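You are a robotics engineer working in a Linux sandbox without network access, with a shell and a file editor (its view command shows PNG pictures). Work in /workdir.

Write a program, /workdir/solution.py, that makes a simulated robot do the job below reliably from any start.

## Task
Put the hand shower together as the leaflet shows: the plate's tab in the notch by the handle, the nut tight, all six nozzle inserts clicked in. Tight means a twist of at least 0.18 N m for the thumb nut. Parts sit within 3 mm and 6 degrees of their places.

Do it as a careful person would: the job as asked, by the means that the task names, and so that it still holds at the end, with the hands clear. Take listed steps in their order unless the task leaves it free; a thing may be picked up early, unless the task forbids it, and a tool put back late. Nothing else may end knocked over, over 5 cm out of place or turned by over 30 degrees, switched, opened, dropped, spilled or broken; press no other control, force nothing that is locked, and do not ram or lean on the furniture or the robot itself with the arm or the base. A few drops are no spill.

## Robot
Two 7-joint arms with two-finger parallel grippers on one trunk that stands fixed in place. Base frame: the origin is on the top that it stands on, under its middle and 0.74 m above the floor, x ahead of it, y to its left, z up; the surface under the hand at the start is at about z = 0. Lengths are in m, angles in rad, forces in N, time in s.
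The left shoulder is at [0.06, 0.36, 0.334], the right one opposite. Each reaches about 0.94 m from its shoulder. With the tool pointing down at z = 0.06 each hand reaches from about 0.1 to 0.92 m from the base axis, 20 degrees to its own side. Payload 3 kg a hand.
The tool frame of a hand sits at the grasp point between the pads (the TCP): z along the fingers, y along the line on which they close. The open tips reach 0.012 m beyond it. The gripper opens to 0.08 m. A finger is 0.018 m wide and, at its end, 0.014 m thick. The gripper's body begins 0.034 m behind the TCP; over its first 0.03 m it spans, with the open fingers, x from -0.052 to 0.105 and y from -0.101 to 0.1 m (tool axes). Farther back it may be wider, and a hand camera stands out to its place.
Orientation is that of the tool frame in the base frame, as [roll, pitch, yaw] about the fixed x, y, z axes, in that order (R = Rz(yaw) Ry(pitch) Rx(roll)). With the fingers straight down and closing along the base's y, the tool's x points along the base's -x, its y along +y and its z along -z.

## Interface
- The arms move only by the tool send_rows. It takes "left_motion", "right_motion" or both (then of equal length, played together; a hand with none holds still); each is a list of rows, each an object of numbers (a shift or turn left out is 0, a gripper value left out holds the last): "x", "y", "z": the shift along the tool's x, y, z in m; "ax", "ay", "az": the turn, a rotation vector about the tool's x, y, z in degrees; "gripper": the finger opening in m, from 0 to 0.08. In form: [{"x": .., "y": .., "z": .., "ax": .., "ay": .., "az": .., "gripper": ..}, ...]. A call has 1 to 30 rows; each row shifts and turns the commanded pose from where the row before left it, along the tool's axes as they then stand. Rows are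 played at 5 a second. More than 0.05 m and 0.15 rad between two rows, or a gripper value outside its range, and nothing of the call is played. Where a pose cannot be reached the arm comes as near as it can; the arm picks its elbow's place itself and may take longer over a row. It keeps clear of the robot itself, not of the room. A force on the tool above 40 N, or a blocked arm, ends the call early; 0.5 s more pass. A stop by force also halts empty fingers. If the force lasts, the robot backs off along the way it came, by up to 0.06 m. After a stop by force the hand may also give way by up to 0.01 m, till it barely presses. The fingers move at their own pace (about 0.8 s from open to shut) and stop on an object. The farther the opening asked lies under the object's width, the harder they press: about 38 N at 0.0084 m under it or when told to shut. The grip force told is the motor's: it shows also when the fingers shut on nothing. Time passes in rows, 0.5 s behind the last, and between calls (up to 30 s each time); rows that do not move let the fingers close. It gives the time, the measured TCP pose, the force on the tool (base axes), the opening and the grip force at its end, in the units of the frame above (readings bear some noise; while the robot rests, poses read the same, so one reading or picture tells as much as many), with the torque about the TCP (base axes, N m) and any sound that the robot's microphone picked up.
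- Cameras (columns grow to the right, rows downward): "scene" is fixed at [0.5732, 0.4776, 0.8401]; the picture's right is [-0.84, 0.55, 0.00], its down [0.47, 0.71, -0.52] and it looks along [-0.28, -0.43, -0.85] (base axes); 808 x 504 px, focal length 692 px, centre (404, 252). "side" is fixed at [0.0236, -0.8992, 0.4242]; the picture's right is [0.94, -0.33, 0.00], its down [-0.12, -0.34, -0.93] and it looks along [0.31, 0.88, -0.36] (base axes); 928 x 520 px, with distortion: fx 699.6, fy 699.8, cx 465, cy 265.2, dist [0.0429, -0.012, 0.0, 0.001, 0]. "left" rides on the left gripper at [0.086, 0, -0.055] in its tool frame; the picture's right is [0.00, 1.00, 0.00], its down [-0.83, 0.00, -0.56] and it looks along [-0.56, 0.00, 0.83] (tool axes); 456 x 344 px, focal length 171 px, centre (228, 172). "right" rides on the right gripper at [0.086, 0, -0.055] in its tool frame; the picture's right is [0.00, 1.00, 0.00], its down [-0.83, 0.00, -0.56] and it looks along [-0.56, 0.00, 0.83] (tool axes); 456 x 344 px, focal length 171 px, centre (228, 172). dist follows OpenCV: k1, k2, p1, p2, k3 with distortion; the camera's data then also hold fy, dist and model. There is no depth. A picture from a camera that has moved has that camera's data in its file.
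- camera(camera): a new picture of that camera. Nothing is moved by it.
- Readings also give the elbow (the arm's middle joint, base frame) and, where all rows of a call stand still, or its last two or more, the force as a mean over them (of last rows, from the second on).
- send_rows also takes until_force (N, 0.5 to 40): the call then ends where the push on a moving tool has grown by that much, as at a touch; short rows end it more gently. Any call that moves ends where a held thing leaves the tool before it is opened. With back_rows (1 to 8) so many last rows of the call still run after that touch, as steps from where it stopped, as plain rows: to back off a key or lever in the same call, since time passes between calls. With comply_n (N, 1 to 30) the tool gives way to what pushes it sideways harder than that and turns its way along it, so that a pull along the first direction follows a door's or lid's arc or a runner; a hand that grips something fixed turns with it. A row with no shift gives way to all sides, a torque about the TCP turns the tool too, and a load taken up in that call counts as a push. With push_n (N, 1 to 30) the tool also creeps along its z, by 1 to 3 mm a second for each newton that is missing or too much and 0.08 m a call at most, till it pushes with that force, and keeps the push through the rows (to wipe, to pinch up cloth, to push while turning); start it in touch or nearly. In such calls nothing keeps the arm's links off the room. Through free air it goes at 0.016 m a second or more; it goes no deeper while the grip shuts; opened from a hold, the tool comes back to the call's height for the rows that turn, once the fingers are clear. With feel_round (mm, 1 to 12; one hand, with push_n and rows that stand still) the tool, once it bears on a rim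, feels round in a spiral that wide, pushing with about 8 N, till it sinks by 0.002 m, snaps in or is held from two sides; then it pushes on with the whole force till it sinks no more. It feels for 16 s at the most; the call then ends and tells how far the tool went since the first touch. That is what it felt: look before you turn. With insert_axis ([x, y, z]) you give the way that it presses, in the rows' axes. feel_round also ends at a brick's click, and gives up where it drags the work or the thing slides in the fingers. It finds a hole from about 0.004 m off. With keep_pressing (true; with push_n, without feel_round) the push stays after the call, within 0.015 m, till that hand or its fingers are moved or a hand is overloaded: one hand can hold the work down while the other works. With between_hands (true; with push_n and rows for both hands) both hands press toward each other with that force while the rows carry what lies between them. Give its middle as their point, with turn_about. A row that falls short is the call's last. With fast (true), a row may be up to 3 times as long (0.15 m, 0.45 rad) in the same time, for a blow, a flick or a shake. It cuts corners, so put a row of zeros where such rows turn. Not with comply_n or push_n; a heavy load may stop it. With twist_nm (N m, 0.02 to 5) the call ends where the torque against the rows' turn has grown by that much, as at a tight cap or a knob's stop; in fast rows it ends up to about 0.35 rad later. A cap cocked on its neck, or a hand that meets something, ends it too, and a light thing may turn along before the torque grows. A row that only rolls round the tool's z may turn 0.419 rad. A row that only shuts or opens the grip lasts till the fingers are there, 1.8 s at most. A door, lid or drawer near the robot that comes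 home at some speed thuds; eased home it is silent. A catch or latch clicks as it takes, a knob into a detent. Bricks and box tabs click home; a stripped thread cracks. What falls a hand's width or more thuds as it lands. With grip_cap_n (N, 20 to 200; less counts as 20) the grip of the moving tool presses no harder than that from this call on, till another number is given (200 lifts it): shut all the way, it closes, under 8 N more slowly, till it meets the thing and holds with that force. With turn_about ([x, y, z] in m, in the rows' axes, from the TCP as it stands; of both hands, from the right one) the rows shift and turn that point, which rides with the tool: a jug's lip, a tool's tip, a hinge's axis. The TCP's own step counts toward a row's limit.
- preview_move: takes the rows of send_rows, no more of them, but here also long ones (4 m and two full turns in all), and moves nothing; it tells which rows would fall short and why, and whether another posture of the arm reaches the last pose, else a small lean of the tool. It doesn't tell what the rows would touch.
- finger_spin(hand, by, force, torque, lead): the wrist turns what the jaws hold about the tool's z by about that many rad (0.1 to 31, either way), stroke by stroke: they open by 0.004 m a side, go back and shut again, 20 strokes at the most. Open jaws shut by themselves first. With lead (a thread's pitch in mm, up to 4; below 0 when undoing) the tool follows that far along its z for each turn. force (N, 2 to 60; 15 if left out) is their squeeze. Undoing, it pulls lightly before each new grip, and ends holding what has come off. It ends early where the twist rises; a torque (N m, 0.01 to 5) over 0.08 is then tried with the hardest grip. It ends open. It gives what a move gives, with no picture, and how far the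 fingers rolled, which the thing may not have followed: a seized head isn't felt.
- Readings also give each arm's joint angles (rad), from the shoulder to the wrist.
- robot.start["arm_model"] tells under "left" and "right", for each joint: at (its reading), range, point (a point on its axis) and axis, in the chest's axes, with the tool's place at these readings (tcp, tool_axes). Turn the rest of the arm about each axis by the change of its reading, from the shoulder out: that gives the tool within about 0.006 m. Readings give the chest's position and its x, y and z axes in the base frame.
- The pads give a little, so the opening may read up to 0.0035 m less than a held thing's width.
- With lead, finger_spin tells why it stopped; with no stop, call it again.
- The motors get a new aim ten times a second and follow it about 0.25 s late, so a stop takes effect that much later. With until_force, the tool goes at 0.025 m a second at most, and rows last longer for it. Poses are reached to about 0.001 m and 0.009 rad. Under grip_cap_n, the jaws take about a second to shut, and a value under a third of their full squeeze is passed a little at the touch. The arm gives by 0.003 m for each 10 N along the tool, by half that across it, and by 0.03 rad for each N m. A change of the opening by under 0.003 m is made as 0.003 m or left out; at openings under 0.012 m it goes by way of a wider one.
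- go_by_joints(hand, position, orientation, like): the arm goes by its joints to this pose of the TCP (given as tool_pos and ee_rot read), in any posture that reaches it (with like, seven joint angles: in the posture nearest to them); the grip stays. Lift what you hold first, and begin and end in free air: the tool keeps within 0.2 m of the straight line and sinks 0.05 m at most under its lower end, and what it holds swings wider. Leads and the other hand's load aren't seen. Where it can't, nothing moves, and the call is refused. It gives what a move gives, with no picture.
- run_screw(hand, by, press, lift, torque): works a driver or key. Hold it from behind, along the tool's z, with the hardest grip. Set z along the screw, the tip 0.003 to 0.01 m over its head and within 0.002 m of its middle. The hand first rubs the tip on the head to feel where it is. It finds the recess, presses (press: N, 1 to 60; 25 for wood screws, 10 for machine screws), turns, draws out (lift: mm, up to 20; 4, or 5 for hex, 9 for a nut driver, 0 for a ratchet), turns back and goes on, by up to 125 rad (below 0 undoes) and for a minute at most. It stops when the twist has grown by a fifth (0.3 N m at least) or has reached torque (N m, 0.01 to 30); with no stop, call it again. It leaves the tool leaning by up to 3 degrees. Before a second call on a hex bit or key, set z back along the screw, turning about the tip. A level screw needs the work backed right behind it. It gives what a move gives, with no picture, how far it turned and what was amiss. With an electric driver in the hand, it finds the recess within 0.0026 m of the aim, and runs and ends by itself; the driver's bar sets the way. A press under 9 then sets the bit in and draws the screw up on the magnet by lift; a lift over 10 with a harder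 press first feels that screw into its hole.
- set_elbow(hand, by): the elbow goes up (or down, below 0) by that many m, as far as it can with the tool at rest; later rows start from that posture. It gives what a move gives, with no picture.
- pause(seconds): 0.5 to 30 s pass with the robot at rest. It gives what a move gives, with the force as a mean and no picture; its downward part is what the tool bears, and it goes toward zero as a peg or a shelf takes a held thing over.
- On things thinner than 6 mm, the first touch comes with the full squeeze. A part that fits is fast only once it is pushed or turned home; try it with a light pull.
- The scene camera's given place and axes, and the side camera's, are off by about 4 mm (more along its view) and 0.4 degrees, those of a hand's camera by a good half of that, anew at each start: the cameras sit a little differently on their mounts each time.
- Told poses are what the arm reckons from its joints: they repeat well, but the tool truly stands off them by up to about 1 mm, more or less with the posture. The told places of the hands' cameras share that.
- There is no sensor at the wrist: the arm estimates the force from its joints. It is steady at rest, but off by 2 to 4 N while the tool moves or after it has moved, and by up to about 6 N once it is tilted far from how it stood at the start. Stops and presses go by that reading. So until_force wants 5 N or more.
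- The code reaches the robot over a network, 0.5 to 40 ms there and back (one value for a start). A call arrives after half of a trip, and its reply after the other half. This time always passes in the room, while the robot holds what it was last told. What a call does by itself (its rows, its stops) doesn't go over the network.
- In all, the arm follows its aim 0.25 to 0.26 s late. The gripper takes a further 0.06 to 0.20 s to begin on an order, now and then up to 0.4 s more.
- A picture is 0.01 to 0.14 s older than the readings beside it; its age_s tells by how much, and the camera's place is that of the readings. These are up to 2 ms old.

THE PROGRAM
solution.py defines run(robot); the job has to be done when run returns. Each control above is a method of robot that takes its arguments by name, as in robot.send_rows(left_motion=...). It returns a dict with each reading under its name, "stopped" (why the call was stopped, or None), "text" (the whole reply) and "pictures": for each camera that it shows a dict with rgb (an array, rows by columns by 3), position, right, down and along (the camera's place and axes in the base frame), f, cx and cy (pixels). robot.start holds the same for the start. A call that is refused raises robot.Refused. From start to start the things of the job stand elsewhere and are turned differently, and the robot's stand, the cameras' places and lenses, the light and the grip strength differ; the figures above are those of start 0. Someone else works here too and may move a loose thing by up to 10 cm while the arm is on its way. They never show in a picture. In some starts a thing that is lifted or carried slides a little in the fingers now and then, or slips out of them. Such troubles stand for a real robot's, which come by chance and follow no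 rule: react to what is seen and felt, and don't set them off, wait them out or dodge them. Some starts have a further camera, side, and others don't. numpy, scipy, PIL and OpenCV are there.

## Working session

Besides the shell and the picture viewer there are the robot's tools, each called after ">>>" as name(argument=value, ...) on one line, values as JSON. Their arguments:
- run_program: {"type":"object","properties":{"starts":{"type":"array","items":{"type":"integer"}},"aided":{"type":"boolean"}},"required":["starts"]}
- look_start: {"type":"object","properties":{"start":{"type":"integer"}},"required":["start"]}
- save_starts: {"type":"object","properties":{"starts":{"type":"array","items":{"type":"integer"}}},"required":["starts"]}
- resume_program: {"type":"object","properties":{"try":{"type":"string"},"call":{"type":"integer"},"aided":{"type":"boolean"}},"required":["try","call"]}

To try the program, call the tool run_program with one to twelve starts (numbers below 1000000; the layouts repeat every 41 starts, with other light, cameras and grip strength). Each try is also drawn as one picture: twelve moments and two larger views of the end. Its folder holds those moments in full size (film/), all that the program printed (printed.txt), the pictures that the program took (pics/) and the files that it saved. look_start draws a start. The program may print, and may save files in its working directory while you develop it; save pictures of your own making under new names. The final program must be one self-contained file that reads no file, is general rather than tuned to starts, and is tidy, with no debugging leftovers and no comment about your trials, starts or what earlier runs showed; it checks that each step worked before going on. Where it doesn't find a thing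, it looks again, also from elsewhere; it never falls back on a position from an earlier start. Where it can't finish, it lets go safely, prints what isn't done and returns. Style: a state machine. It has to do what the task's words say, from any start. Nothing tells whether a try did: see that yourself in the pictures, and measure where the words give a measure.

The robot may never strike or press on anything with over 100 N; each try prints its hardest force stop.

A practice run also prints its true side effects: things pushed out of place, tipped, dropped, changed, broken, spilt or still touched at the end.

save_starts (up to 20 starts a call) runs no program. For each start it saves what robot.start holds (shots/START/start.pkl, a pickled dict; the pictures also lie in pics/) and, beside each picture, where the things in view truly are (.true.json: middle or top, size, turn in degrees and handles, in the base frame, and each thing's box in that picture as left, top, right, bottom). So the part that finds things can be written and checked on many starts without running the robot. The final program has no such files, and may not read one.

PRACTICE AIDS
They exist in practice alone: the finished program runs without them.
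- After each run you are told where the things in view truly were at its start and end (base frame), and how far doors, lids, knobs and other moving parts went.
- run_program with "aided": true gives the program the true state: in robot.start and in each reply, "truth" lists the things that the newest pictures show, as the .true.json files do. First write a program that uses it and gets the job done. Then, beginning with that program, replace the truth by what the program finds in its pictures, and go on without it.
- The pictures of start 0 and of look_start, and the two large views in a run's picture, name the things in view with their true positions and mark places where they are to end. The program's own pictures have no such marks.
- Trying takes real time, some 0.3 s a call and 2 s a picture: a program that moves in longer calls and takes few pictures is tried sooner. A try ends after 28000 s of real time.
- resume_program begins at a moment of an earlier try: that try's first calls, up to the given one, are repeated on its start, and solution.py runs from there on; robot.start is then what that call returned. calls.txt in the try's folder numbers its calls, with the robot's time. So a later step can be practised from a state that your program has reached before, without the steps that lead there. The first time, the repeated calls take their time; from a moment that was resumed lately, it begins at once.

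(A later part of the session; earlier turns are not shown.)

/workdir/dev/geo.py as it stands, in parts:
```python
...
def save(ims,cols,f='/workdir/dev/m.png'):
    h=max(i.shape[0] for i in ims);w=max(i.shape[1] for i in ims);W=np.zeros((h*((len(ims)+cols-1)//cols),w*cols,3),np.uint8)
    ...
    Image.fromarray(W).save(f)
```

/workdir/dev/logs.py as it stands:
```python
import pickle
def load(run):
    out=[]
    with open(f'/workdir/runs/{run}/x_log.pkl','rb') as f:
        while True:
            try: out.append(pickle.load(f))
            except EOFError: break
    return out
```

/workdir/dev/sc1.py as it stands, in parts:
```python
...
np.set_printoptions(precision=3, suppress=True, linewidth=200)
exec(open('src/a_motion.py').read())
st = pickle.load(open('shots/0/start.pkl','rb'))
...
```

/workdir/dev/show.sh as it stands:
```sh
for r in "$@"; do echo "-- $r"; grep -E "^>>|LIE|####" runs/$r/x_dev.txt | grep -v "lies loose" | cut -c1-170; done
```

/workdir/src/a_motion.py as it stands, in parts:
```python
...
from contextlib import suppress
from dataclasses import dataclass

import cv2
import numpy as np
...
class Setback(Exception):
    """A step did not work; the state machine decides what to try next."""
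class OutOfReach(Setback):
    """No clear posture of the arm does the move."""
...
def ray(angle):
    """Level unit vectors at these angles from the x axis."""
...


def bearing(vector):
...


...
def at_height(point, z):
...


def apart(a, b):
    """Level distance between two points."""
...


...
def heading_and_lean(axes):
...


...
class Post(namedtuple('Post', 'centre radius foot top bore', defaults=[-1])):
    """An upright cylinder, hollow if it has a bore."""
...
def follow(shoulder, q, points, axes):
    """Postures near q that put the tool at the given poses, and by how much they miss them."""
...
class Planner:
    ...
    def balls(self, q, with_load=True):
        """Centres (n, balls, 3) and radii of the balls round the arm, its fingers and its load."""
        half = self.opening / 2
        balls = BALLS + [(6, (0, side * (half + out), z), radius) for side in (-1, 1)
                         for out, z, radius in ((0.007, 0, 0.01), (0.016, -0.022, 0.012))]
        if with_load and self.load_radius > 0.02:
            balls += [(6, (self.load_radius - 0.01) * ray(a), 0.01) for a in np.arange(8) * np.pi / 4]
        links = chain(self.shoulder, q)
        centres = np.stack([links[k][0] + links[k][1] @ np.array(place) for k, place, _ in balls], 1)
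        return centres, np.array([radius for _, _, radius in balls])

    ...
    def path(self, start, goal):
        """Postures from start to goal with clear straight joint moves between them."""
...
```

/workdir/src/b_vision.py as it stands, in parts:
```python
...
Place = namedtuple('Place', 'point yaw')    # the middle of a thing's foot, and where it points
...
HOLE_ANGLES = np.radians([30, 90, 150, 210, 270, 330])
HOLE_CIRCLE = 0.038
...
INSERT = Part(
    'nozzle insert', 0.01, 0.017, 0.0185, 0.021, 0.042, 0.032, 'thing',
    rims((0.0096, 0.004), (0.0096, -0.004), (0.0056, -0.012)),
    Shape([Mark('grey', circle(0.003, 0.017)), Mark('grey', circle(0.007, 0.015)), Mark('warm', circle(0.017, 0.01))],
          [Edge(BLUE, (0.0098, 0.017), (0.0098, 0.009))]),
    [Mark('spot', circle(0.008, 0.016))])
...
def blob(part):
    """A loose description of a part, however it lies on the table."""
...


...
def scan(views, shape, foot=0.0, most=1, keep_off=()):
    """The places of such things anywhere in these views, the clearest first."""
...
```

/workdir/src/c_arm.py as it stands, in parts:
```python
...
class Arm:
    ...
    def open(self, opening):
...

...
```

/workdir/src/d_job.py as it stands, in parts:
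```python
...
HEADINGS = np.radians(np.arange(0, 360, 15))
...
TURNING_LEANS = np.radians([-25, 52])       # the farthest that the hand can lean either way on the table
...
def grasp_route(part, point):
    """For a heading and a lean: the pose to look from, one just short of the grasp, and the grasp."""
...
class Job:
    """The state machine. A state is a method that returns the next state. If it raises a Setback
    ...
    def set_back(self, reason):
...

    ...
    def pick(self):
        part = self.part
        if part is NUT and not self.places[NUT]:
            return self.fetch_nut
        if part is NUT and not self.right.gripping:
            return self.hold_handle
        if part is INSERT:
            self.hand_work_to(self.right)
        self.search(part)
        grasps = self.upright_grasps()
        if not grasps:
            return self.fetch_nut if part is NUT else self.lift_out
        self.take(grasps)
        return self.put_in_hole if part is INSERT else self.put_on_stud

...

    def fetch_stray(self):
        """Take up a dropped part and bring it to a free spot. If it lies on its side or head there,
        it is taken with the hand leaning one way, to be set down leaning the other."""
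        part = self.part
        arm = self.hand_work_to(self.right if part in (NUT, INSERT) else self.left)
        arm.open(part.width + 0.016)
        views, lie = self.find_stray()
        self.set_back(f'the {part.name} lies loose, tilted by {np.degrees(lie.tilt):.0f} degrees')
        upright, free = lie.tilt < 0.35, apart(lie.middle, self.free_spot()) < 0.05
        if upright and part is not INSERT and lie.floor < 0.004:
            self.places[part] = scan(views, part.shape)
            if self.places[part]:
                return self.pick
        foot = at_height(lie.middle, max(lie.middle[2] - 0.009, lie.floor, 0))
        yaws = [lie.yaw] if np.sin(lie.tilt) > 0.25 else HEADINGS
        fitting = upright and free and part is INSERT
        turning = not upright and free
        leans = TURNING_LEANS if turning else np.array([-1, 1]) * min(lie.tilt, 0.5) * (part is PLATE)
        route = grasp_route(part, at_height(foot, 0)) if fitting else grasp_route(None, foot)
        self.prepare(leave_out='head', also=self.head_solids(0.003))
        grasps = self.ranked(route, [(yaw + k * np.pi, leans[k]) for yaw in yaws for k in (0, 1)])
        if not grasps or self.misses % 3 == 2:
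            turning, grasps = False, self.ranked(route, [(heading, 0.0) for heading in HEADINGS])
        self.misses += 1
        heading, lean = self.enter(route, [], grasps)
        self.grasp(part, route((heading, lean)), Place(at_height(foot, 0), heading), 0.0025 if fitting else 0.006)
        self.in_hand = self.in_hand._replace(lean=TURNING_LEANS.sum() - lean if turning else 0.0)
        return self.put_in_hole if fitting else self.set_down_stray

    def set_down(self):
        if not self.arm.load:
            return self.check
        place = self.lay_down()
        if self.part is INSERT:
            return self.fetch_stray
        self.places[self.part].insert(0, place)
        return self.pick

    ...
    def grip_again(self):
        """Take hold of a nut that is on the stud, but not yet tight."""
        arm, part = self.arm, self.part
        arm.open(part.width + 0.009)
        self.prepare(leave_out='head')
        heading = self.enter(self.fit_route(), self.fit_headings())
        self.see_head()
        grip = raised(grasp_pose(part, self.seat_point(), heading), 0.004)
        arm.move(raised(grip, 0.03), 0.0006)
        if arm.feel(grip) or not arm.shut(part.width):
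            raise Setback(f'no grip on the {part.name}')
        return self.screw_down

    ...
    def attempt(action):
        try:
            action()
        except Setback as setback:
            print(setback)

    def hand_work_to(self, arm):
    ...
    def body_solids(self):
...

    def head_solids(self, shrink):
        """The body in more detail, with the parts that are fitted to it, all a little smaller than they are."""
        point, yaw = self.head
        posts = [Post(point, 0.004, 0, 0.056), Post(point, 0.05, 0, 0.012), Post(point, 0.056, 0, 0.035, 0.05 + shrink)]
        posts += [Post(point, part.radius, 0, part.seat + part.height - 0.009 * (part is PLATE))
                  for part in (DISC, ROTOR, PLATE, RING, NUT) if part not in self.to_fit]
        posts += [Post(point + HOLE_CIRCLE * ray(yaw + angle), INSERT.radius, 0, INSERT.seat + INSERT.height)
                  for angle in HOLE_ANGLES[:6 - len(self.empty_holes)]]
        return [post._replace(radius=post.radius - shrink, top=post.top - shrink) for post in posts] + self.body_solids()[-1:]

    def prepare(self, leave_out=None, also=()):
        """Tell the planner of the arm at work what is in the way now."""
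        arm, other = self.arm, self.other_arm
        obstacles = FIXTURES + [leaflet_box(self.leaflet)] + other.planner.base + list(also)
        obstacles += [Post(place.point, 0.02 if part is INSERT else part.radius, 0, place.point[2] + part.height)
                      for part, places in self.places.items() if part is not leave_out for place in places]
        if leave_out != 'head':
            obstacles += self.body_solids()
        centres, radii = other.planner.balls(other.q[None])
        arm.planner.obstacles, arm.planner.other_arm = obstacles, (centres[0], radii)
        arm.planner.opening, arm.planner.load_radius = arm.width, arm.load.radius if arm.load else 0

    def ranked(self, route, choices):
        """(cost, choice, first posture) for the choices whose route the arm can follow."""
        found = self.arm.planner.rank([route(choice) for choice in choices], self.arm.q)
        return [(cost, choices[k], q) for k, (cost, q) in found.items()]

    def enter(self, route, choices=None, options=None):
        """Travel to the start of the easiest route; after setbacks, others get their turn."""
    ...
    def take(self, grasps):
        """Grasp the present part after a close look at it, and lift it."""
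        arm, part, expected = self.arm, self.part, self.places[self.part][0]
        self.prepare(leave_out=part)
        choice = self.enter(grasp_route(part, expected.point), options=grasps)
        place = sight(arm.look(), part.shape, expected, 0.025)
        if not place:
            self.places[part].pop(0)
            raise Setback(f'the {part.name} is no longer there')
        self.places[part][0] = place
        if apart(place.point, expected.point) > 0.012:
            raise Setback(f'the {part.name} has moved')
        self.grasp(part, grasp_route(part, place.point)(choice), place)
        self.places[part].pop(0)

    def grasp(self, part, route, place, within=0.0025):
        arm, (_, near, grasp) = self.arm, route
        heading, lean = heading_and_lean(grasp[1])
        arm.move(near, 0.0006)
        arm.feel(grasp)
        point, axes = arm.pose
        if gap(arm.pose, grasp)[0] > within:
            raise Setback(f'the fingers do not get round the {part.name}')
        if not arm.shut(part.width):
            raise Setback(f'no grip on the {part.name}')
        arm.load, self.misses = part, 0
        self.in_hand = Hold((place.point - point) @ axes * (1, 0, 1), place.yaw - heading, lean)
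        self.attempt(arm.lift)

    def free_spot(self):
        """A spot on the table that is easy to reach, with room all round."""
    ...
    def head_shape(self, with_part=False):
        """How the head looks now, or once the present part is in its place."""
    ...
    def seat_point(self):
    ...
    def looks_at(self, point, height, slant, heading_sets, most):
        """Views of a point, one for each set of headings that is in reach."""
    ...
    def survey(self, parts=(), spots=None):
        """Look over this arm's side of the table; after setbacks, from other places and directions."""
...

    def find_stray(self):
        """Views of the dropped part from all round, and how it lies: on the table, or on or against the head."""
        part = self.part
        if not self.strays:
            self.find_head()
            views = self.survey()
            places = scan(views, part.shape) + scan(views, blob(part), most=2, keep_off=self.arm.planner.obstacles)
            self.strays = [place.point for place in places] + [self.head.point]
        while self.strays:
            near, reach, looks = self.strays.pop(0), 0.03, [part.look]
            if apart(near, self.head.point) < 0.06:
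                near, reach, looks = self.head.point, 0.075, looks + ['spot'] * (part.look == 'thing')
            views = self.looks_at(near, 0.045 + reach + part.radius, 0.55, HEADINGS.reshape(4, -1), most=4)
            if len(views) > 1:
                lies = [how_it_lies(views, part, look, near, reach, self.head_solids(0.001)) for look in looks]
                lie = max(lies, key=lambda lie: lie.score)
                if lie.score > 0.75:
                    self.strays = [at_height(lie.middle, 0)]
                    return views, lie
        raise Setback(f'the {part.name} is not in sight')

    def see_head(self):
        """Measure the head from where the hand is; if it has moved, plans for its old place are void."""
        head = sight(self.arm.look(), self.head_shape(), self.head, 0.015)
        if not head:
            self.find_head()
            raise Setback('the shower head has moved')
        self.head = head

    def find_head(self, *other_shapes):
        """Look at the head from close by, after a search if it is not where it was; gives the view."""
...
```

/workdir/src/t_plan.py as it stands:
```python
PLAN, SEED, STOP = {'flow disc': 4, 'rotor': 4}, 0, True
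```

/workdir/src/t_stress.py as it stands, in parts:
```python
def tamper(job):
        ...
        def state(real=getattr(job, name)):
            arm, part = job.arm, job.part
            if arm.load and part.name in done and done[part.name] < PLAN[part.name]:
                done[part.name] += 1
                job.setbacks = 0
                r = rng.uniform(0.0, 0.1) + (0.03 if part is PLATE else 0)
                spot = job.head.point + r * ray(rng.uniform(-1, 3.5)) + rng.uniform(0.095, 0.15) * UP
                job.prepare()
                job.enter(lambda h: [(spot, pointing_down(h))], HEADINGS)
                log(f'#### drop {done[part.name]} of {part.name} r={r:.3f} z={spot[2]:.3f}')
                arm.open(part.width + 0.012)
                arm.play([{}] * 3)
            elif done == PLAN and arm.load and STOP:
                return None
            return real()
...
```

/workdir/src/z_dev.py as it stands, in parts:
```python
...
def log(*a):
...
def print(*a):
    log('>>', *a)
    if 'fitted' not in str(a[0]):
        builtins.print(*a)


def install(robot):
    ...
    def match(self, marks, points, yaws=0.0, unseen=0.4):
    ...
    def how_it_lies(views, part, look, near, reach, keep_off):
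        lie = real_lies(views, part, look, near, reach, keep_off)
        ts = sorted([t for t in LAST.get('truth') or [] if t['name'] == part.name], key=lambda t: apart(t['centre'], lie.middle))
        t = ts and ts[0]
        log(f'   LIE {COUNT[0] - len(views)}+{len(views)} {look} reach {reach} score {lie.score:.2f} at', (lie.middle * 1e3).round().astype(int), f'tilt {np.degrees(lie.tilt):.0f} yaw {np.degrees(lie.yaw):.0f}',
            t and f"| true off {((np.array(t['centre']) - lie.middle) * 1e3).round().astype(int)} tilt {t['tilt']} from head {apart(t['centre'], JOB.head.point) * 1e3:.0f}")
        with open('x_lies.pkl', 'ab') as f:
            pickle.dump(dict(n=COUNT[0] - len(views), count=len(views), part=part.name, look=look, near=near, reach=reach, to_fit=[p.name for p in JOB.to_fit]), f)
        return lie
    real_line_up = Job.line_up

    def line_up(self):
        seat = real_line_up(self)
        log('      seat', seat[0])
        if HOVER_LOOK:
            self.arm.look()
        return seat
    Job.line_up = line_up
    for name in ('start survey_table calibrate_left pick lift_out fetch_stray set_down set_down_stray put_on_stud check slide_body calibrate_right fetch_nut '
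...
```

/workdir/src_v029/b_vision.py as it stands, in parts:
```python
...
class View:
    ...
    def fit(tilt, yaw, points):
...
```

```bash
cd /workdir; dev/show.sh 030_start12 030_start20 | head -70; head -20 runs/030_start20/x_dev.txt | cut -c1-200
```

```text
-- 030_start12
#### drop 1 of flow disc r=0.058 z=0.136
>> the flow disc is not in its place
   LIE 14+4 blue reach 0.03 score 0.99 at [ 269 -126    5] tilt 1 yaw -146 | true off [0 0 0] tilt 0 from head 92
#### drop 2 of flow disc r=0.010 z=0.109
>> the flow disc is not in its place
   LIE 24+4 blue reach 0.075 score 0.86 at [ 229 -175   27] tilt 31 yaw -119 | true off [-1  0  1] tilt 153 from head 29
>> fetch_stray: no grip on the flow disc
   LIE 28+4 blue reach 0.075 score 0.70 at [ 218 -179   37] tilt 86 yaw 91 | true off [ 0 -1  2] tilt 90 from head 21
>> fetch_stray: the flow disc is not in sight
   LIE 36+3 blue reach 0.075 score 0.77 at [ 218 -181   37] tilt 87 yaw -90 | true off [0 1 2] tilt 90 from head 41
>> fetch_stray: no grip on the flow disc
   LIE 39+3 blue reach 0.075 score 0.79 at [ 211 -195   37] tilt 86 yaw -45 | true off [0 1 2] tilt 90 from head 28
>> fetch_stray: no grip on the flow disc
   LIE 42+3 blue reach 0.075 score 0.68 at [ 213 -202   37] tilt 88 yaw -105 | true off [1 0 2] tilt 90 from head 19
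>> fetch_stray: the flow disc is not in sight
>> fetch_stray: the shower head is not in sight
   LIE 57+2 blue reach 0.075 score 0.81 at [ 214 -205   37] tilt 64 yaw -107 | true off [0 3 2] tilt 90 from head 41
>> fetch_stray: no grip on the flow disc
   LIE 59+2 blue reach 0.075 score 0.81 at [ 213 -215   37] tilt 70 yaw -47 | true off [-1  3  2] tilt 90 from head 31
>> fetch_stray: no grip on the flow disc
   LIE 61+2 blue reach 0.075 score 0.82 at [ 219 -225   32] tilt 47 yaw -63 | true off [-1  6  7] tilt 90 from head 26
>> fetch_stray: the left arm finds no way there
>> Not done: flow disc, rotor, face plate, spray ring, thumb nut, nozzle insert, nozzle insert, nozzle insert, nozzle insert, nozzle insert, nozzle insert
-- 030_start20
>> lift_out: no grip on the flow disc
>> lift_out: the flow disc is no longer there
#### drop 1 of flow disc r=0.083 z=0.119
>> the flow disc is not in its place
   LIE 20+4 blue reach 0.03 score 0.98 at [ 277 -115    5] tilt 3 yaw -85 | true off [1 1 0] tilt 0 from head 101
#### drop 2 of flow disc r=0.064 z=0.118
>> the flow disc is not in its place
   LIE 30+4 blue reach 0.03 score 0.92 at [ 164 -112   25] tilt 66 yaw 118 | true off [0 1 1] tilt 65 from head 65
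   LIE 34+4 blue reach 0.03 score 1.00 at [319 249   5] tilt 0 yaw -39 | true off [0 0 0] tilt 0 from head 437
#### drop 3 of flow disc r=0.048 z=0.108
>> the flow disc is not in its place
   LIE 45+4 blue reach 0.075 score 0.88 at [ 164 -175   28] tilt 25 yaw -5 | true off [1 1 0] tilt 27 from head 29
>> fetch_stray: no grip on the flow disc
   LIE 49+4 blue reach 0.075 score 0.74 at [ 169 -164   38] tilt 84 yaw 164 | true off [3 0 1] tilt 90 from head 22
>> fetch_stray: the flow disc is not in sight
   LIE 57+4 blue reach 0.03 score 0.66 at [ 173 -165   38] tilt 85 yaw -15 | true off [-1  1  1] tilt 90 from head 41
   LIE 61+4 blue reach 0.03 score 0.65 at [ 171 -165   37] tilt 88 yaw -14 | true off [1 1 2] tilt 90 from head 41
   LIE 65+4 blue reach 0.075 score 0.71 at [ 170 -164   37] tilt 85 yaw 164 | true off [2 0 2] tilt 90 from head 41
>> fetch_stray: the flow disc is not in sight
   LIE 73+4 blue reach 0.075 score 0.68 at [ 170 -164   37] tilt 84 yaw 159 | true off [2 0 2] tilt 90 from head 41
>> fetch_stray: the flow disc is not in sight
   LIE 80+4 blue reach 0.03 score 0.74 at [ 173 -165   37] tilt 86 yaw -12 | true off [-1  1  2] tilt 90 from head 42
   LIE 84+4 blue reach 0.075 score 0.70 at [ 169 -163   40] tilt 86 yaw -15 | true off [ 3 -1 -1] tilt 90 from head 42
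>> fetch_stray: the flow disc is not in sight
   LIE 93+4 blue reach 0.075 score 0.70 at [ 168 -164   35] tilt 75 yaw 161 | true off [4 0 4] tilt 90 from head 41
>> fetch_stray: the flow disc is not in sight
   LIE 102+4 blue reach 0.03 score 0.64 at [ 169 -164   45] tilt 83 yaw -13 | true off [ 3  0 -6] tilt 90 from head 41
   LIE 106+2 blue reach 0.03 score 0.78 at [ 172 -165   37] tilt 87 yaw -12 | true off [0 1 2] tilt 90 from head 41
>> fetch_stray: no grip on the flow disc
   LIE 108+4 blue reach 0.075 score 0.73 at [ 174 -169   37] tilt 84 yaw 15 | true off [-1  1  2] tilt 90 from head 40
>> fetch_stray: the flow disc is not in sight
   LIE 116+4 blue reach 0.03 score 0.71 at [ 174 -169   38] tilt 87 yaw 16 | true off [-1  1  1] tilt 90 from head 41
   LIE 120+4 blue reach 0.075 score 0.73 at [ 172 -170   38] tilt 87 yaw -167 | true off [1 2 1] tilt 90 from head 41
>> fetch_stray: the flow disc is not in sight
   LIE 129+4 blue reach 0.03 score 0.69 at [ 174 -169   39] tilt 89 yaw 18 | true off [-1  1  0] tilt 90 from head 41
   LIE 133+4 blue reach 0.075 score 0.75 at [ 174 -169   37] tilt 85 yaw 17 | true off [-1  1  2] tilt 90 from head 41
>> fetch_stray: no grip on the flow disc
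   LIE 137+4 blue reach 0.075 score 0.69 at [ 182 -165   39] tilt 86 yaw 45 | true off [0 0 0] tilt 90 from head 31
>> fetch_stray: the flow disc is not in sight
   LIE 145+4 blue reach 0.03 score 0.66 at [ 180 -168   37] tilt 84 yaw -138 | true off [2 3 2] tilt 90 from head 32
   LIE 149+4 blue reach 0.075 score 0.70 at [ 180 -167   39] tilt 85 yaw -133 | true off [2 2 0] tilt 90 from head 32
>> fetch_stray: the flow disc is not in sight
>> Not done: flow disc, rotor, face plate, spray ring, thumb nut, nozzle insert, nozzle insert, nozzle insert, nozzle insert, nozzle insert, nozzle insert
== start flow disc t=0.0 cpu=0 turns=0.00
== survey_table flow disc t=5.3 cpu=0 turns=0.00
      look 0 ['looks_at', 'survey'] t=7.5
      look 1 ['looks_at', 'survey'] t=9.2
      look 2 ['looks_at', 'survey'] t=11.0
== calibrate_left flow disc t=11.0 cpu=6 turns=0.00
      look 3 ['calibrate', 'calibrate_left'] t=17.8
      look 4 ['calibrate', 'calibrate_left'] t=19.8
      look 5 ['calibrate', 'calibrate_left'] t=21.7
      look 6 ['calibrate', 'calibrate_left'] t=28.2
== pick flow disc t=28.2 cpu=6 turns=0.00
== lift_out flow disc t=29.3 cpu=6 turns=0.00
      look 7 ['take', 'lift_out'] t=32.1
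      close left send_rows 6 0.006 [-1.13  0.25 -0.29  2.72 -0.36  0.26  2.35]
      close left send_rows 6 0.0 [-1.07  0.37 -0.34  2.7  -0.23  0.18  2.24]
      note left send_rows {'until_force': 10} 35.9 [ 0.1038 -0.0103  0.0152] [-0.1, 1.7, 1.0] w 0.0731 []
      close left send_rows 6 0.001 [-1.07  0.37 -0.34  2.7  -0.23  0.18  2.24]
>> lift_out: no grip on the flow disc
      close left send_rows 6 0.001 [-1.07  0.37 -0.34  2.7  -0.23  0.18  2.24]
== lift_out flow disc t=39.3 cpu=7 turns=0.00
```

```bash
cd /workdir; cat > dev/g2.py <<'E'
import sys; sys.path.insert(0,'/workdir/dev')
from vis import *
# g2.py run:n,n,n run:n ... [part]
ims=[]
for a in sys.argv[2:]:
    run,ns=a.split(':');L=logs.load(run)
    for n in map(int,ns.split(',')):
        e=L[n]; print(n,e['t'],e['stack'][:2],(e['pose'][0]*1e3).round(),e['width'],[(np.round(t['centre'],3).tolist(),round(t['tilt'])) for t in e['truth'] or [] if t['name'].endswith(sys.argv[1])][:2])
        ims.append(cv2.resize(e['pic']['rgb'][:230,108:348],None,fx=1.6,fy=1.6,interpolation=cv2.INTER_CUBIC))
from PIL import Image
while len(ims)%4: ims.append(ims[0]*0)
Image.fromarray(np.vstack([np.hstack(ims[k:k+4]) for k in range(0,len(ims),4)])).save('dev/m.png')
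E
python dev/g2.py disc 030_start12:24,25,28,29 030_start20:7,8,45,49;  grep -A12 "look 7 " runs/029_start20/x_dev.txt | cut -c1-150; sed -n 20,26p runs/030_start20/x_dev.txt | cut -c1-200
```

```text
24 112.2 ['looks_at', 'find_stray'] [ 232. -182.  147.] 0.0696 [([0.228, -0.175, 0.028], 153)]
25 114.0 ['looks_at', 'find_stray'] [ 215. -175.  147.] 0.0696 [([0.228, -0.175, 0.028], 153)]
28 142.1 ['looks_at', 'find_stray'] [ 236. -188.  147.] 0.0693 [([0.218, -0.18, 0.039], 90)]
29 145.4 ['looks_at', 'find_stray'] [ 208. -176.  147.] 0.0693 [([0.218, -0.18, 0.039], 90)]
7 32.1 ['take', 'lift_out'] [117. -16.  90.] 0.0731 [([0.102, -0.009, 0.005], 0)]
8 42.2 ['take', 'lift_out'] [117. -10.  89.] 0.0731 [([0.133, -0.049, 0.005], 0)]
45 247.0 ['looks_at', 'find_stray'] [ 206. -148.  147.] 0.0686 [([0.165, -0.174, 0.028], 27)]
49 279.3 ['looks_at', 'find_stray'] [ 207. -148.  148.] 0.0689 [([0.172, -0.164, 0.039], 90)]
      look 7 ['take', 'lift_out'] t=32.1
      close left send_rows 6 0.006 [-1.04  0.25 -0.38  2.75 -0.42  0.21  2.14]
      close left send_rows 6 0.006 [-1.04  0.25 -0.38  2.74 -0.41  0.21  2.13]
      close left send_rows 6 0.002 [-1.    0.38 -0.4   2.73 -0.27  0.11  2.03]
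      note left send_rows {'until_force': 10} 36.3 [ 0.1047 -0.0091  0.0159] [1.0, 1.9, 1.5] w 0.0731 []
      close left send_rows 6 0.002 [-0.99  0.38 -0.41  2.73 -0.27  0.1   2.03]
== set_down flow disc t=39.3 cpu=8 turns=0.00
      refused go_by_joints it found no way there; nothing moved left from [-0.55  0.12 -0.51  2.75 -1.35 -0.01  1.6 ] to [-0.14  0.16 -0.58  2.7  -2.5
      note left send_rows {'until_force': 6} 47.9 [0.2972 0.2483 0.0164] [0.4, 2.0, 1.9] w 0.0526 []
== pick flow disc t=50.8 cpu=8 turns=0.00
      look 8 ['take', 'pick'] t=53.0
      note left send_rows {'until_force': 10} 56.3 [0.2992 0.2492 0.0141] [-0.5, 0.9, 0.9] w 0.0728 []
== put_on_stud flow disc t=59.5 cpu=9 turns=0.00
== lift_out flow disc t=39.3 cpu=7 turns=0.00
      look 8 ['take', 'lift_out'] t=42.2
>> lift_out: the flow disc is no longer there
== lift_out flow disc t=42.2 cpu=8 turns=0.00
      look 9 ['looks_at', 'survey'] t=44.5
      look 10 ['looks_at', 'survey'] t=49.1
      look 11 ['looks_at', 'survey'] t=51.0
```

View /workdir/dev/m.png

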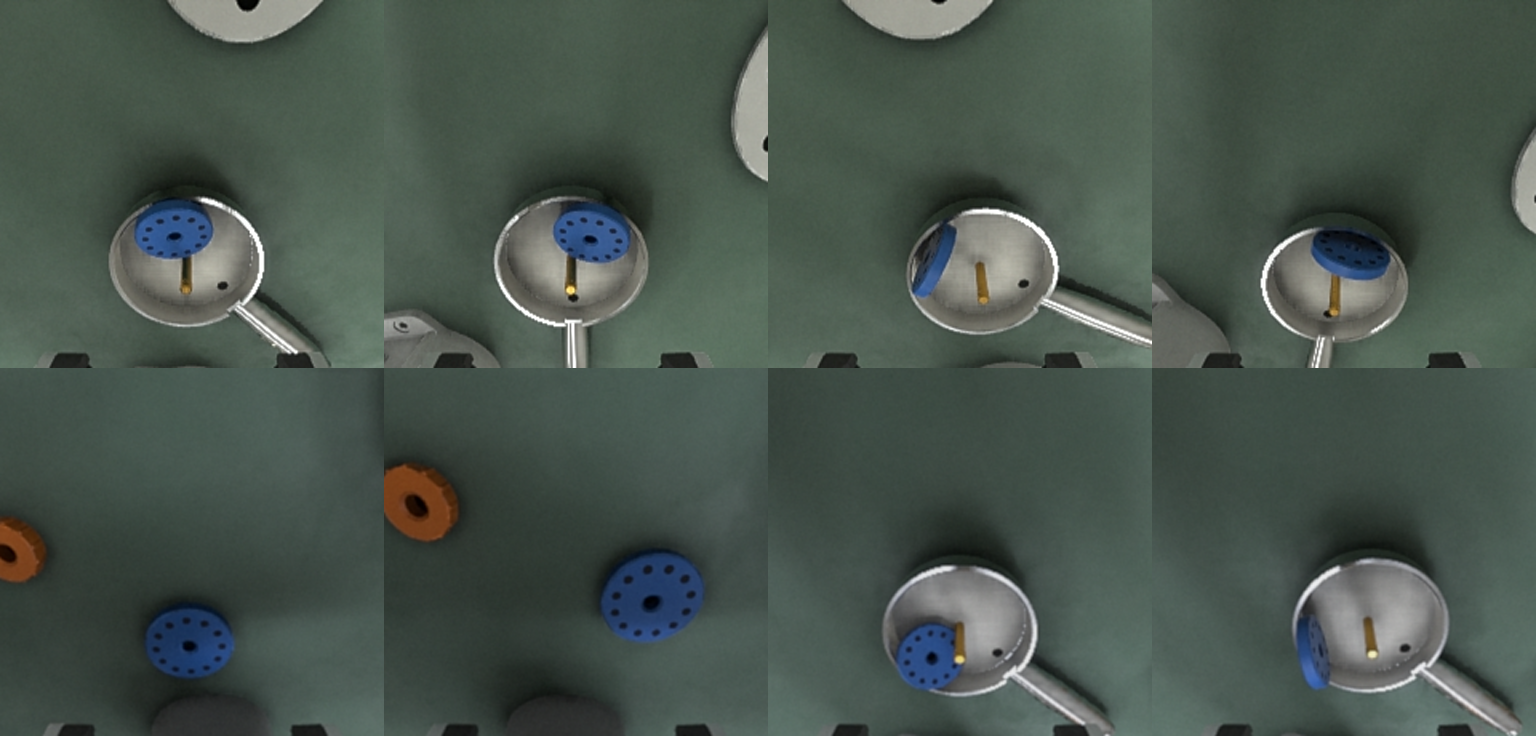

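```bash
cd /workdir; python - <<'E'
def sub(s,a,b,n=1):
    assert s.count(a)==n,(a,s.count(a))
    return s.replace(a,b)
p='src/a_motion.py'; s=open(p).read()
s=sub(s,"from dataclasses import dataclass\n","from dataclasses import dataclass\nfrom itertools import product\n")
open(p,'w').write(s)
p='src/d_job.py'; s=open(p).read()
a=s.index("    def fetch_stray"); b=s.index("    def set_down(")
s=s[:a]+'''    def fetch_stray(self):
        """Take up a dropped part and bring it to a free spot. If it lies on its side or head there,
        it is taken with the hand leaning one way, to be set down leaning the other."""
        part = self.part
        arm = self.hand_work_to(self.right if part in (NUT, INSERT) else self.left)
        arm.open(part.width + 0.01)
        views, lie = self.find_stray()
        if not lie:
            return self.check
        self.set_back(f'the {part.name} lies loose, tilted by {np.degrees(lie.tilt):.0f} degrees')
        upright, free = lie.tilt < 0.35, apart(lie.middle, self.free_spot()) < 0.05
        if upright and part is not INSERT and lie.floor < 0.004:
            self.places[part] = scan(views, part.shape)
            if self.places[part]:
                return self.pick
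        place = Place(at_height(lie.middle, 0), 0.0)
        if upright and free and part is INSERT:
            route = grasp_route(part, place.point)
            self.grasp(route(self.enter(route, product(HEADINGS, [0.0]))), place)
            return self.put_in_hole
        leans = TURNING_LEANS if free and not upright else np.array([-1, 1]) * min(lie.tilt, 0.5) * (part is PLATE)
        self.grasp(self.go_over_stray(lie, leans), place, within=0.003)
        turned = free and abs(self.in_hand.lean) > 0.1
        self.in_hand = self.in_hand._replace(lean=turned * (TURNING_LEANS.sum() - self.in_hand.lean))
        return self.set_down_stray

'''+s[b:]
s=sub(s,'''    def grasp(self, part, route, place, within=0.0025):
        arm, (_, near, grasp) = self.arm, route
''','''    def go_over_stray(self, lie, leans):
        """Travel to the best route that takes a dropped part: across its level diameter, deep between
        the pads and in their middle, as far as there is room. Gives that route."""
        self.prepare(leave_out='head', also=self.head_solids())
        yaws = [lie.yaw] if np.sin(lie.tilt) > 0.25 else HEADINGS
        ways = [[(yaw + k * np.pi, leans[k]) for yaw in yaws for k in (0, 1)], list(product(HEADINGS, [0.0]))]
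        self.misses += 1
        for choices, depth, shift in product(ways[self.misses % 3 == 0:], (0.009, 0.004), (0, 0.006)):
            def route(choice):
                foot = at_height(lie.middle + shift * ray(choice[0]), max(lie.middle[2] - depth, lie.floor, 0))
                return grasp_route(None, foot)(choice)

            with suppress(OutOfReach):
                return route(self.enter(route, choices))
        raise OutOfReach(f'there is no room for the fingers by the {self.part.name}')

    def grasp(self, route, place, within=0.0025):
        arm, part, (_, near, grasp) = self.arm, self.part, route
''')
s=sub(s,"self.grasp(part, grasp_route(part, place.point)(choice), place)","self.grasp(grasp_route(part, place.point)(choice), place)")
s=sub(s,'''        """(cost, choice, first posture) for the choices whose route the arm can follow."""
''','''        """(cost, choice, first posture) for the choices whose route the arm can follow."""
        choices = list(choices)
''')
a=s.index("    def head_solids"); b=s.index("    def prepare")
s=s[:a]+'''    def head_solids(self):
        """The body in more detail, with the parts that are fitted to it, all a little smaller than they are."""
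        point, yaw = self.head
        posts = [Post(point, 0.005, 0, 0.056), Post(point, 0.05, 0, 0.012), Post(point, 0.056, 0, 0.035, 0.051)]
        posts += [Post(point, part.radius, 0, part.seat + part.height - 0.009 * (part is PLATE))
                  for part in (DISC, ROTOR, PLATE, RING, NUT) if part not in self.to_fit]
        posts += [Post(point + HOLE_CIRCLE * ray(yaw + angle), INSERT.radius, 0, INSERT.seat + INSERT.height)
                  for angle in HOLE_ANGLES[:6 - len(self.empty_holes)]]
        return [post._replace(radius=post.radius - 0.002, top=post.top - 0.001) for post in posts] + self.body_solids()[-1:]

'''+s[b:]
a=s.index("    def find_stray"); b=s.index("    def see_head")
s=s[:a]+'''    def find_stray(self):
        """Views of the dropped part from all round, and how it lies: on the table, or on or against the head."""
        part, found = self.part, []
        if not self.strays:
            views = self.survey()
            places = scan(views, part.shape) + scan(views, blob(part), most=2, keep_off=self.arm.planner.obstacles)
            self.strays = [place.point for place in places if apart(place.point, self.head.point) > 0.06] + [self.head.point]
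        while self.strays and not any(lie.score > 0.85 for _, lie in found):
            near, reach = self.strays.pop(0), 0.03
            if apart(near, self.head.point) <= 0.06:
                self.attempt(self.find_head)
                near, reach = self.head.point, 0.075
            views = self.looks_at(near, 0.045 + reach + part.radius, 0.55, HEADINGS.reshape(4, -1), most=4)
            if len(views) > 1:
                solids = self.head_solids()
                if part.look == 'thing':
                    found += [(views, how_it_lies(views, part, 'spot', near, reach, solids))] * (reach > 0.03)
                    solids.append(Post(self.head.point, 0.054, 0, 0.2))
                found.append((views, how_it_lies(views, part, part.look, near, reach, solids)))
        views, lie = max(found, key=lambda fit: fit[1].score, default=([], None))
        self.strays = [at_height(lie.middle, 0)] if lie and lie.score > 0.6 else []
        return views, lie if self.strays else None

'''+s[b:]
s=sub(s,'''        part = self.part
        view = self.find_head(self.head_shape(with_part=True))
        if view.match(part.fitted or part.shape.marks[:1], self.seat_point(), self.head.yaw, 0.9).min() < 0.65:
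''','''        part = self.part
        view = self.attempt(lambda: self.find_head(self.head_shape(with_part=True)))
        if not view or view.match(part.fitted or part.shape.marks[:1], self.seat_point(), self.head.yaw, 0.9).min() < 0.65:
''')
s=sub(s,'''        try:
            action()
        except Setback as setback:
''','''        try:
            return action()
        except Setback as setback:
''')
s=sub(s,"raise Setback(f'no grip on the {part.name}')\n        arm.load","raise Setback(f'no grip on the {part.name}: the fingers are {arm.width:.3f} apart')\n        arm.load")
open(p,'w').write(s)
E
echo "PLAN, SEED, STOP = {'flow disc': 3, 'rotor': 4}, 0, True" > src/t_plan.py; dev/mk.sh dev "t_plan.py t_stress.py"
python - <<'E'
p='/workdir/src/z_dev.py'; s=open(p).read()
s=s.replace("    if 'fitted' not in str(a[0]):\n","    if 'fitted' not in str(a[0]) and not ('PLAN' in globals() and 'Not done' not in a[0]):\n")
open(p,'w').write(s)
E
dev/mk.sh dev "t_plan.py t_stress.py"
```

```text
(no output)
```

>>> run_program(starts=[12,20], aided=true)

```text
start 12: the program ran to its end; ended at 818 s after 629 calls; force stops 0; side effects: none; picture: runs/031_start12/film.png
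truly, at the start (base frame, m): shower body middle [0.216, -0.274, 0.028], turned -89.0 degrees; flow disc middle [0.164, -0.09, 0.005], turned -59.0 degrees; rotor middle [0.325, 0.055, 0.006], turned -91.0 degrees; face plate middle [0.372, -0.092, 0.01], turned -43.0 degrees; spray ring middle [0.294, 0.129, 0.004], turned -117.0 degrees; nozzle insert middle [0.349, -0.425, 0.015], turned -90.0 degrees; nozzle insert middle [0.349, -0.48, 0.015], turned -90.0 degrees; nozzle insert middle [0.349, -0.535, 0.015], turned -90.0 degrees; nozzle insert middle [0.401, -0.425, 0.015], turned -90.0 degrees; nozzle insert middle [0.401, -0.48, 0.015], turned -90.0 degrees; nozzle insert middle [0.401, -0.535, 0.015], turned -90.0 degrees; thumb nut middle [0.155, -0.455, 0.006], turned -53.0 degrees; leaflet middle [0.597, -0.292, 0.133], turned -94.0 degrees
truly, at the end (base frame, m): shower body middle [0.446, 0.158, 0.028], turned 9.0 degrees; flow disc middle [0.374, 0.146, 0.017], turned -4.0 degrees; rotor middle [0.335, 0.149, 0.026], turned 57.0 degrees; face plate middle [0.372, -0.092, 0.01], turned -43.0 degrees; spray ring middle [0.286, 0.122, 0.004], turned -121.0 degrees; nozzle insert middle [0.349, -0.425, 0.015], turned -90.0 degrees; nozzle insert middle [0.349, -0.48, 0.015], turned -90.0 degrees; nozzle insert middle [0.349, -0.535, 0.015], turned -90.0 degrees; nozzle insert middle [0.401, -0.425, 0.015], turned -90.0 degrees; nozzle insert middle [0.401, -0.48, 0.015], turned -90.0 degrees; nozzle insert middle [0.401, -0.535, 0.015], turned -90.0 degrees; thumb nut middle [0.155, -0.455, 0.006], turned -53.0 degrees
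Not done: rotor, face plate, spray ring, thumb nut, nozzle insert, nozzle insert, nozzle insert, nozzle insert, nozzle insert, nozzle insert

start 20: the program ran to its end; ended at 667 s after 473 calls; force stops 0; side effects: none; picture: runs/031_start20/film.png
truly, at the start (base frame, m): shower body middle [0.22, -0.237, 0.028], turned -70.0 degrees; flow disc middle [0.102, -0.009, 0.005], turned -71.0 degrees; rotor middle [0.181, 0.058, 0.006], turned -62.0 degrees; face plate middle [0.346, 0.035, 0.01], turned -76.0 degrees; spray ring middle [0.393, 0.197, 0.004], turned -69.0 degrees; nozzle insert middle [0.349, -0.325, 0.015], turned -90.0 degrees; nozzle insert middle [0.349, -0.38, 0.015], turned -90.0 degrees; nozzle insert middle [0.349, -0.435, 0.015], turned -90.0 degrees; nozzle insert middle [0.401, -0.325, 0.015], turned -90.0 degrees; nozzle insert middle [0.401, -0.38, 0.015], turned -90.0 degrees; nozzle insert middle [0.401, -0.435, 0.015], turned -90.0 degrees; thumb nut middle [0.252, -0.49, 0.006], turned -58.0 degrees; leaflet middle [0.573, -0.111, 0.133], turned -100.0 degrees
truly, at the end (base frame, m): shower body middle [0.249, -0.224, 0.028], turned -56.0 degrees; flow disc middle [0.21, -0.163, 0.017], turned -14.0 degrees; rotor middle [0.173, -0.15, 0.022], turned -179.0 degrees; face plate middle [0.346, 0.035, 0.01], turned -76.0 degrees; spray ring middle [0.393, 0.197, 0.004], turned -69.0 degrees; nozzle insert middle [0.349, -0.325, 0.015], turned -90.0 degrees; nozzle insert middle [0.349, -0.38, 0.015], turned -90.0 degrees; nozzle insert middle [0.349, -0.435, 0.015], turned -90.0 degrees; nozzle insert middle [0.401, -0.325, 0.015], turned -90.0 degrees; nozzle insert middle [0.401, -0.38,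 0.015], turned -90.0 degrees; nozzle insert middle [0.401, -0.435, 0.015], turned -90.0 degrees; thumb nut middle [0.252, -0.49, 0.006], turned -58.0 degrees
Not done: rotor, face plate, spray ring, thumb nut, nozzle insert, nozzle insert, nozzle insert, nozzle insert, nozzle insert, nozzle insert
```

```bash
cd /workdir; sed -i 's/grep -v "lies loose"/grep -vE "lies loose|not in its place"/' dev/show.sh; dev/show.sh 031_start12 031_start20 | head -90
```

```text
-- 031_start12
#### drop 1 of flow disc r=0.058 z=0.136
   LIE 12+4 blue reach 0.03 score 0.90 at [ 253 -149   25] tilt 69 yaw 54 | true off [-1  0  1] tilt 67 from head 64
   LIE 16+4 blue reach 0.03 score 0.99 at [406 185   4] tilt 2 yaw -87 | true off [-1  0  1] tilt 0 from head 430
>> put_on_stud: the flow disc left the fingers
   LIE 25+4 blue reach 0.03 score 1.00 at [411  82   4] tilt 3 yaw -107 | true off [-1  0  1] tilt 0 from head 344
#### drop 3 of flow disc r=0.008 z=0.120
   LIE 36+4 blue reach 0.075 score 0.85 at [ 232 -176   27] tilt 30 yaw -123 | true off [-1  0  1] tilt 153 from head 29
>> fetch_stray: no grip on the flow disc: the fingers are 0.021 apart
   LIE 41+3 blue reach 0.075 score 0.75 at [ 238 -185   37] tilt 82 yaw -150 | true off [-2 -1  2] tilt 104 from head 43
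>> fetch_stray: the fingers do not get round the flow disc
   LIE 45+3 blue reach 0.075 score 0.75 at [ 238 -187   38] tilt 78 yaw -150 | true off [-2  0  1] tilt 104 from head 42
>> fetch_stray: no grip on the flow disc: the fingers are 0.018 apart
   LIE 49+3 blue reach 0.075 score 0.69 at [ 228 -188   37] tilt 88 yaw -116 | true off [1 0 2] tilt 90 from head 41
   LIE 52+4 blue reach 0.03 score 0.85 at [399 189  27] tilt 88 yaw -90 | true off [-1  0  0] tilt 90 from head 454
   LIE 56+4 blue reach 0.03 score 1.00 at [396 186   5] tilt 3 yaw -139 | true off [0 0 0] tilt 180 from head 450
>> flow disc fitted
#### drop 1 of rotor r=0.052 z=0.121
   LIE 70+3 orange reach 0.075 score 0.90 at [ 183 -181   33] tilt 23 yaw 54 | true off [2 3 7] tilt 0 from head 54
   LIE 73+4 orange reach 0.03 score 0.94 at [383 192   7] tilt 11 yaw -66 | true off [-1  0 -1] tilt 0 from head 451
#### drop 2 of rotor r=0.082 z=0.142
   LIE 83+4 orange reach 0.03 score 0.90 at [ 287 -254    7] tilt 7 yaw 88 | true off [ 0  0 -1] tilt 0 from head 82
#### drop 3 of rotor r=0.016 z=0.126
   LIE 93+3 orange reach 0.075 score 0.78 at [ 251 -213   24] tilt 43 yaw 162 | true off [-4  1  3] tilt 114 from head 39
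>> fetch_stray: no grip on the rotor: the fingers are 0.015 apart
   LIE 99+4 orange reach 0.075 score 0.75 at [ 231 -219   26] tilt 78 yaw 113 | true off [ 0 -1  0] tilt 90 from head 37
>> fetch_stray: there is no room for the fingers by the rotor
   LIE 104+4 orange reach 0.075 score 0.72 at [ 234 -222   25] tilt 70 yaw -65 | true off [-3  2  1] tilt 90 from head 37
>> fetch_stray: the fingers do not get round the rotor
   LIE 109+4 orange reach 0.075 score 0.73 at [ 233 -221   25] tilt 68 yaw -62 | true off [-3  3  1] tilt 90 from head 37
>> fetch_stray: the fingers do not get round the rotor
   LIE 114+4 orange reach 0.075 score 0.72 at [ 230 -217   27] tilt 74 yaw 121 | true off [ 1 -2 -1] tilt 90 from head 37
   LIE 118+4 orange reach 0.03 score 0.68 at [388 197  24] tilt 65 yaw -6 | true off [-4 -2  2] tilt 90 from head 435
>> fetch_stray: no grip on the rotor: the fingers are 0.007 apart
   LIE 122+4 orange reach 0.03 score 0.59 at [336 147  28] tilt 36 yaw -14 | true off [-1  2 -2] tilt 90 from head 374
   LIE 138+4 orange reach 0.075 score 0.72 at [337 147  26] tilt 74 yaw -33 | true off [-2  2  0] tilt 90 from head 39
>> fetch_stray: there is no room for the fingers by the rotor
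   LIE 143+4 orange reach 0.075 score 0.70 at [338 148  26] tilt 74 yaw -38 | true off [-3  1  0] tilt 90 from head 39
>> fetch_stray: there is no room for the fingers by the rotor
>> Not done: rotor, face plate, spray ring, thumb nut, nozzle insert, nozzle insert, nozzle insert, nozzle insert, nozzle insert, nozzle insert
-- 031_start20
#### drop 1 of flow disc r=0.083 z=0.119
   LIE 14+4 blue reach 0.03 score 0.94 at [ 260 -130   20] tilt 43 yaw 30 | true off [0 1 1] tilt 137 from head 78
   LIE 18+4 blue reach 0.03 score 0.99 at [300 250   5] tilt 0 yaw 123 | true off [0 0 0] tilt 180 from head 433
#### drop 2 of flow disc r=0.064 z=0.118
   LIE 27+4 blue reach 0.03 score 0.99 at [150 -84   5] tilt 3 yaw -110 | true off [0 1 0] tilt 180 from head 97
#### drop 3 of flow disc r=0.048 z=0.108
   LIE 38+4 blue reach 0.075 score 0.91 at [ 145 -180   38] tilt 6 yaw -176 | true off [1 1 1] tilt 180 from head 49
   LIE 42+4 blue reach 0.03 score 0.99 at [299 249   5] tilt 1 yaw 12 | true off [0 0 0] tilt 180 from head 431
>> flow disc fitted
#### drop 1 of rotor r=0.004 z=0.113
   LIE 56+4 orange reach 0.03 score 0.60 at [ 375 -312   12] tilt 25 yaw 95 | true off [-202  174   11] tilt 158 from head 38
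   LIE 60+4 orange reach 0.03 score 0.58 at [ 369 -313   10] tilt 26 yaw -19 | true off [-196  175   13] tilt 158 from head 38
   LIE 65+4 orange reach 0.075 score 0.80 at [ 172 -136   23] tilt 44 yaw 162 | true off [ 1 -2  0] tilt 158 from head 38
>> fetch_stray: no grip on the rotor: the fingers are 0.032 apart
   LIE 70+4 orange reach 0.075 score 0.82 at [ 171 -139   21] tilt 13 yaw -53 | true off [ 1 -1  1] tilt 158 from head 38
>> fetch_stray: there is no room for the fingers by the rotor
   LIE 75+4 orange reach 0.075 score 0.79 at [ 171 -139   22] tilt 14 yaw -71 | true off [ 1 -1  0] tilt 158 from head 38
>> fetch_stray: there is no room for the fingers by the rotor
   LIE 80+4 orange reach 0.075 score 0.79 at [ 170 -139   22] tilt 12 yaw -48 | true off [ 2 -1  0] tilt 158 from head 37
>> fetch_stray: no grip on the rotor: the fingers are 0.032 apart
   LIE 85+4 orange reach 0.075 score 0.81 at [ 169 -142   23] tilt 15 yaw -40 | true off [3 0 0] tilt 157 from head 38
>> fetch_stray: no grip on the rotor: the fingers are 0.033 apart
   LIE 90+4 orange reach 0.075 score 0.83 at [ 168 -145   22] tilt 16 yaw -49 | true off [2 0 0] tilt 158 from head 38
>> fetch_stray: no grip on the rotor: the fingers are 0.033 apart
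   LIE 95+4 orange reach 0.075 score 0.82 at [ 169 -147   22] tilt 13 yaw -12 | true off [2 0 1] tilt 158 from head 37
>> fetch_stray: no grip on the rotor: the fingers are 0.033 apart
   LIE 100+4 orange reach 0.075 score 0.83 at [ 168 -150   23] tilt 16 yaw -58 | true off [2 0 0] tilt 158 from head 38
>> fetch_stray: no grip on the rotor: the fingers are 0.032 apart
>> Not done: rotor, face plate, spray ring, thumb nut, nozzle insert, nozzle insert, nozzle insert, nozzle insert, nozzle insert, nozzle insert
```

```bash
cd /workdir; python - <<'E'
def sub(s,a,b,n=1):
    assert s.count(a)==n,(a,s.count(a))
    return s.replace(a,b)
p='src/a_motion.py'; s=open(p).read()
s=sub(s,"for out, z, radius in ((0.007, 0, 0.01), (0.016, -0.022, 0.012))]","for out, z, radius in ((0, 0.005, 0.005), (0.007, 0, 0.01), (0.016, -0.022, 0.012))]")
open(p,'w').write(s)
p='src/d_job.py'; s=open(p).read()
s=sub(s,'''        self.set_back(f'the {part.name} lies loose, tilted by {np.degrees(lie.tilt):.0f} degrees')
''','')
s=sub(s,'''        turned = free and''','''        self.set_back(f'the {part.name} lay tilted by {np.degrees(lie.tilt):.0f} degrees')
        turned = free and''')
s=sub(s,"product(ways[self.misses % 3 == 0:], (0.009, 0.004), (0, 0.006)):","product(ways[self.misses % 3 == 0:], (0.009, 0.004, 0.001), shifts):")
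s=sub(s,"        self.misses += 1\n        for choices","        shifts = 0, 0.006, 0.009 + 0.3 * self.part.width / 2\n        self.misses += 1\n        for choices")
s=sub(s,"0.035, 0.051)]","0.035, 0.0505)]")
s=sub(s,"arm.open(part.width + 0.01)\n        views","arm.open(part.width + 0.008)\n        views")
s=sub(s,"lie.score > 0.6 else","lie.score > 0.63 else")
open(p,'w').write(s)
p='src/z_dev.py'; s=open(p).read()
s=sub(s,'''    real_line_up = Job.line_up
''','''    real_over = Job.go_over_stray

    def go_over_stray(self, lie, leans):
        route = real_over(self, lie, leans)
        p, R = route[-1]
        h, l = np.degrees(heading_and_lean(R))
        log(f'   LIE grasp heading {h:.0f} lean {l:.0f} off', ((p - lie.middle) @ R * 1e3).round(), f'radial {np.degrees(bearing(lie.middle - self.head.point)):.0f}')
        return route
    Job.go_over_stray = go_over_stray
    real_line_up = Job.line_up
''')
open(p,'w').write(s)
E
sed -i 's/lies loose/lay tilted/' dev/show.sh
echo "PLAN, SEED, STOP = {'flow disc': 2, 'rotor': 4}, 1, True" > src/t_plan.py; sed -i 's/r = rng.uniform(0.0, 0.1)/r = rng.uniform(0.005, RMAX)/' src/t_stress.py; echo "RMAX=0.045" >> src/t_plan.py; dev/mk.sh dev "t_plan.py t_stress.py"
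```

```text
(no output)
```

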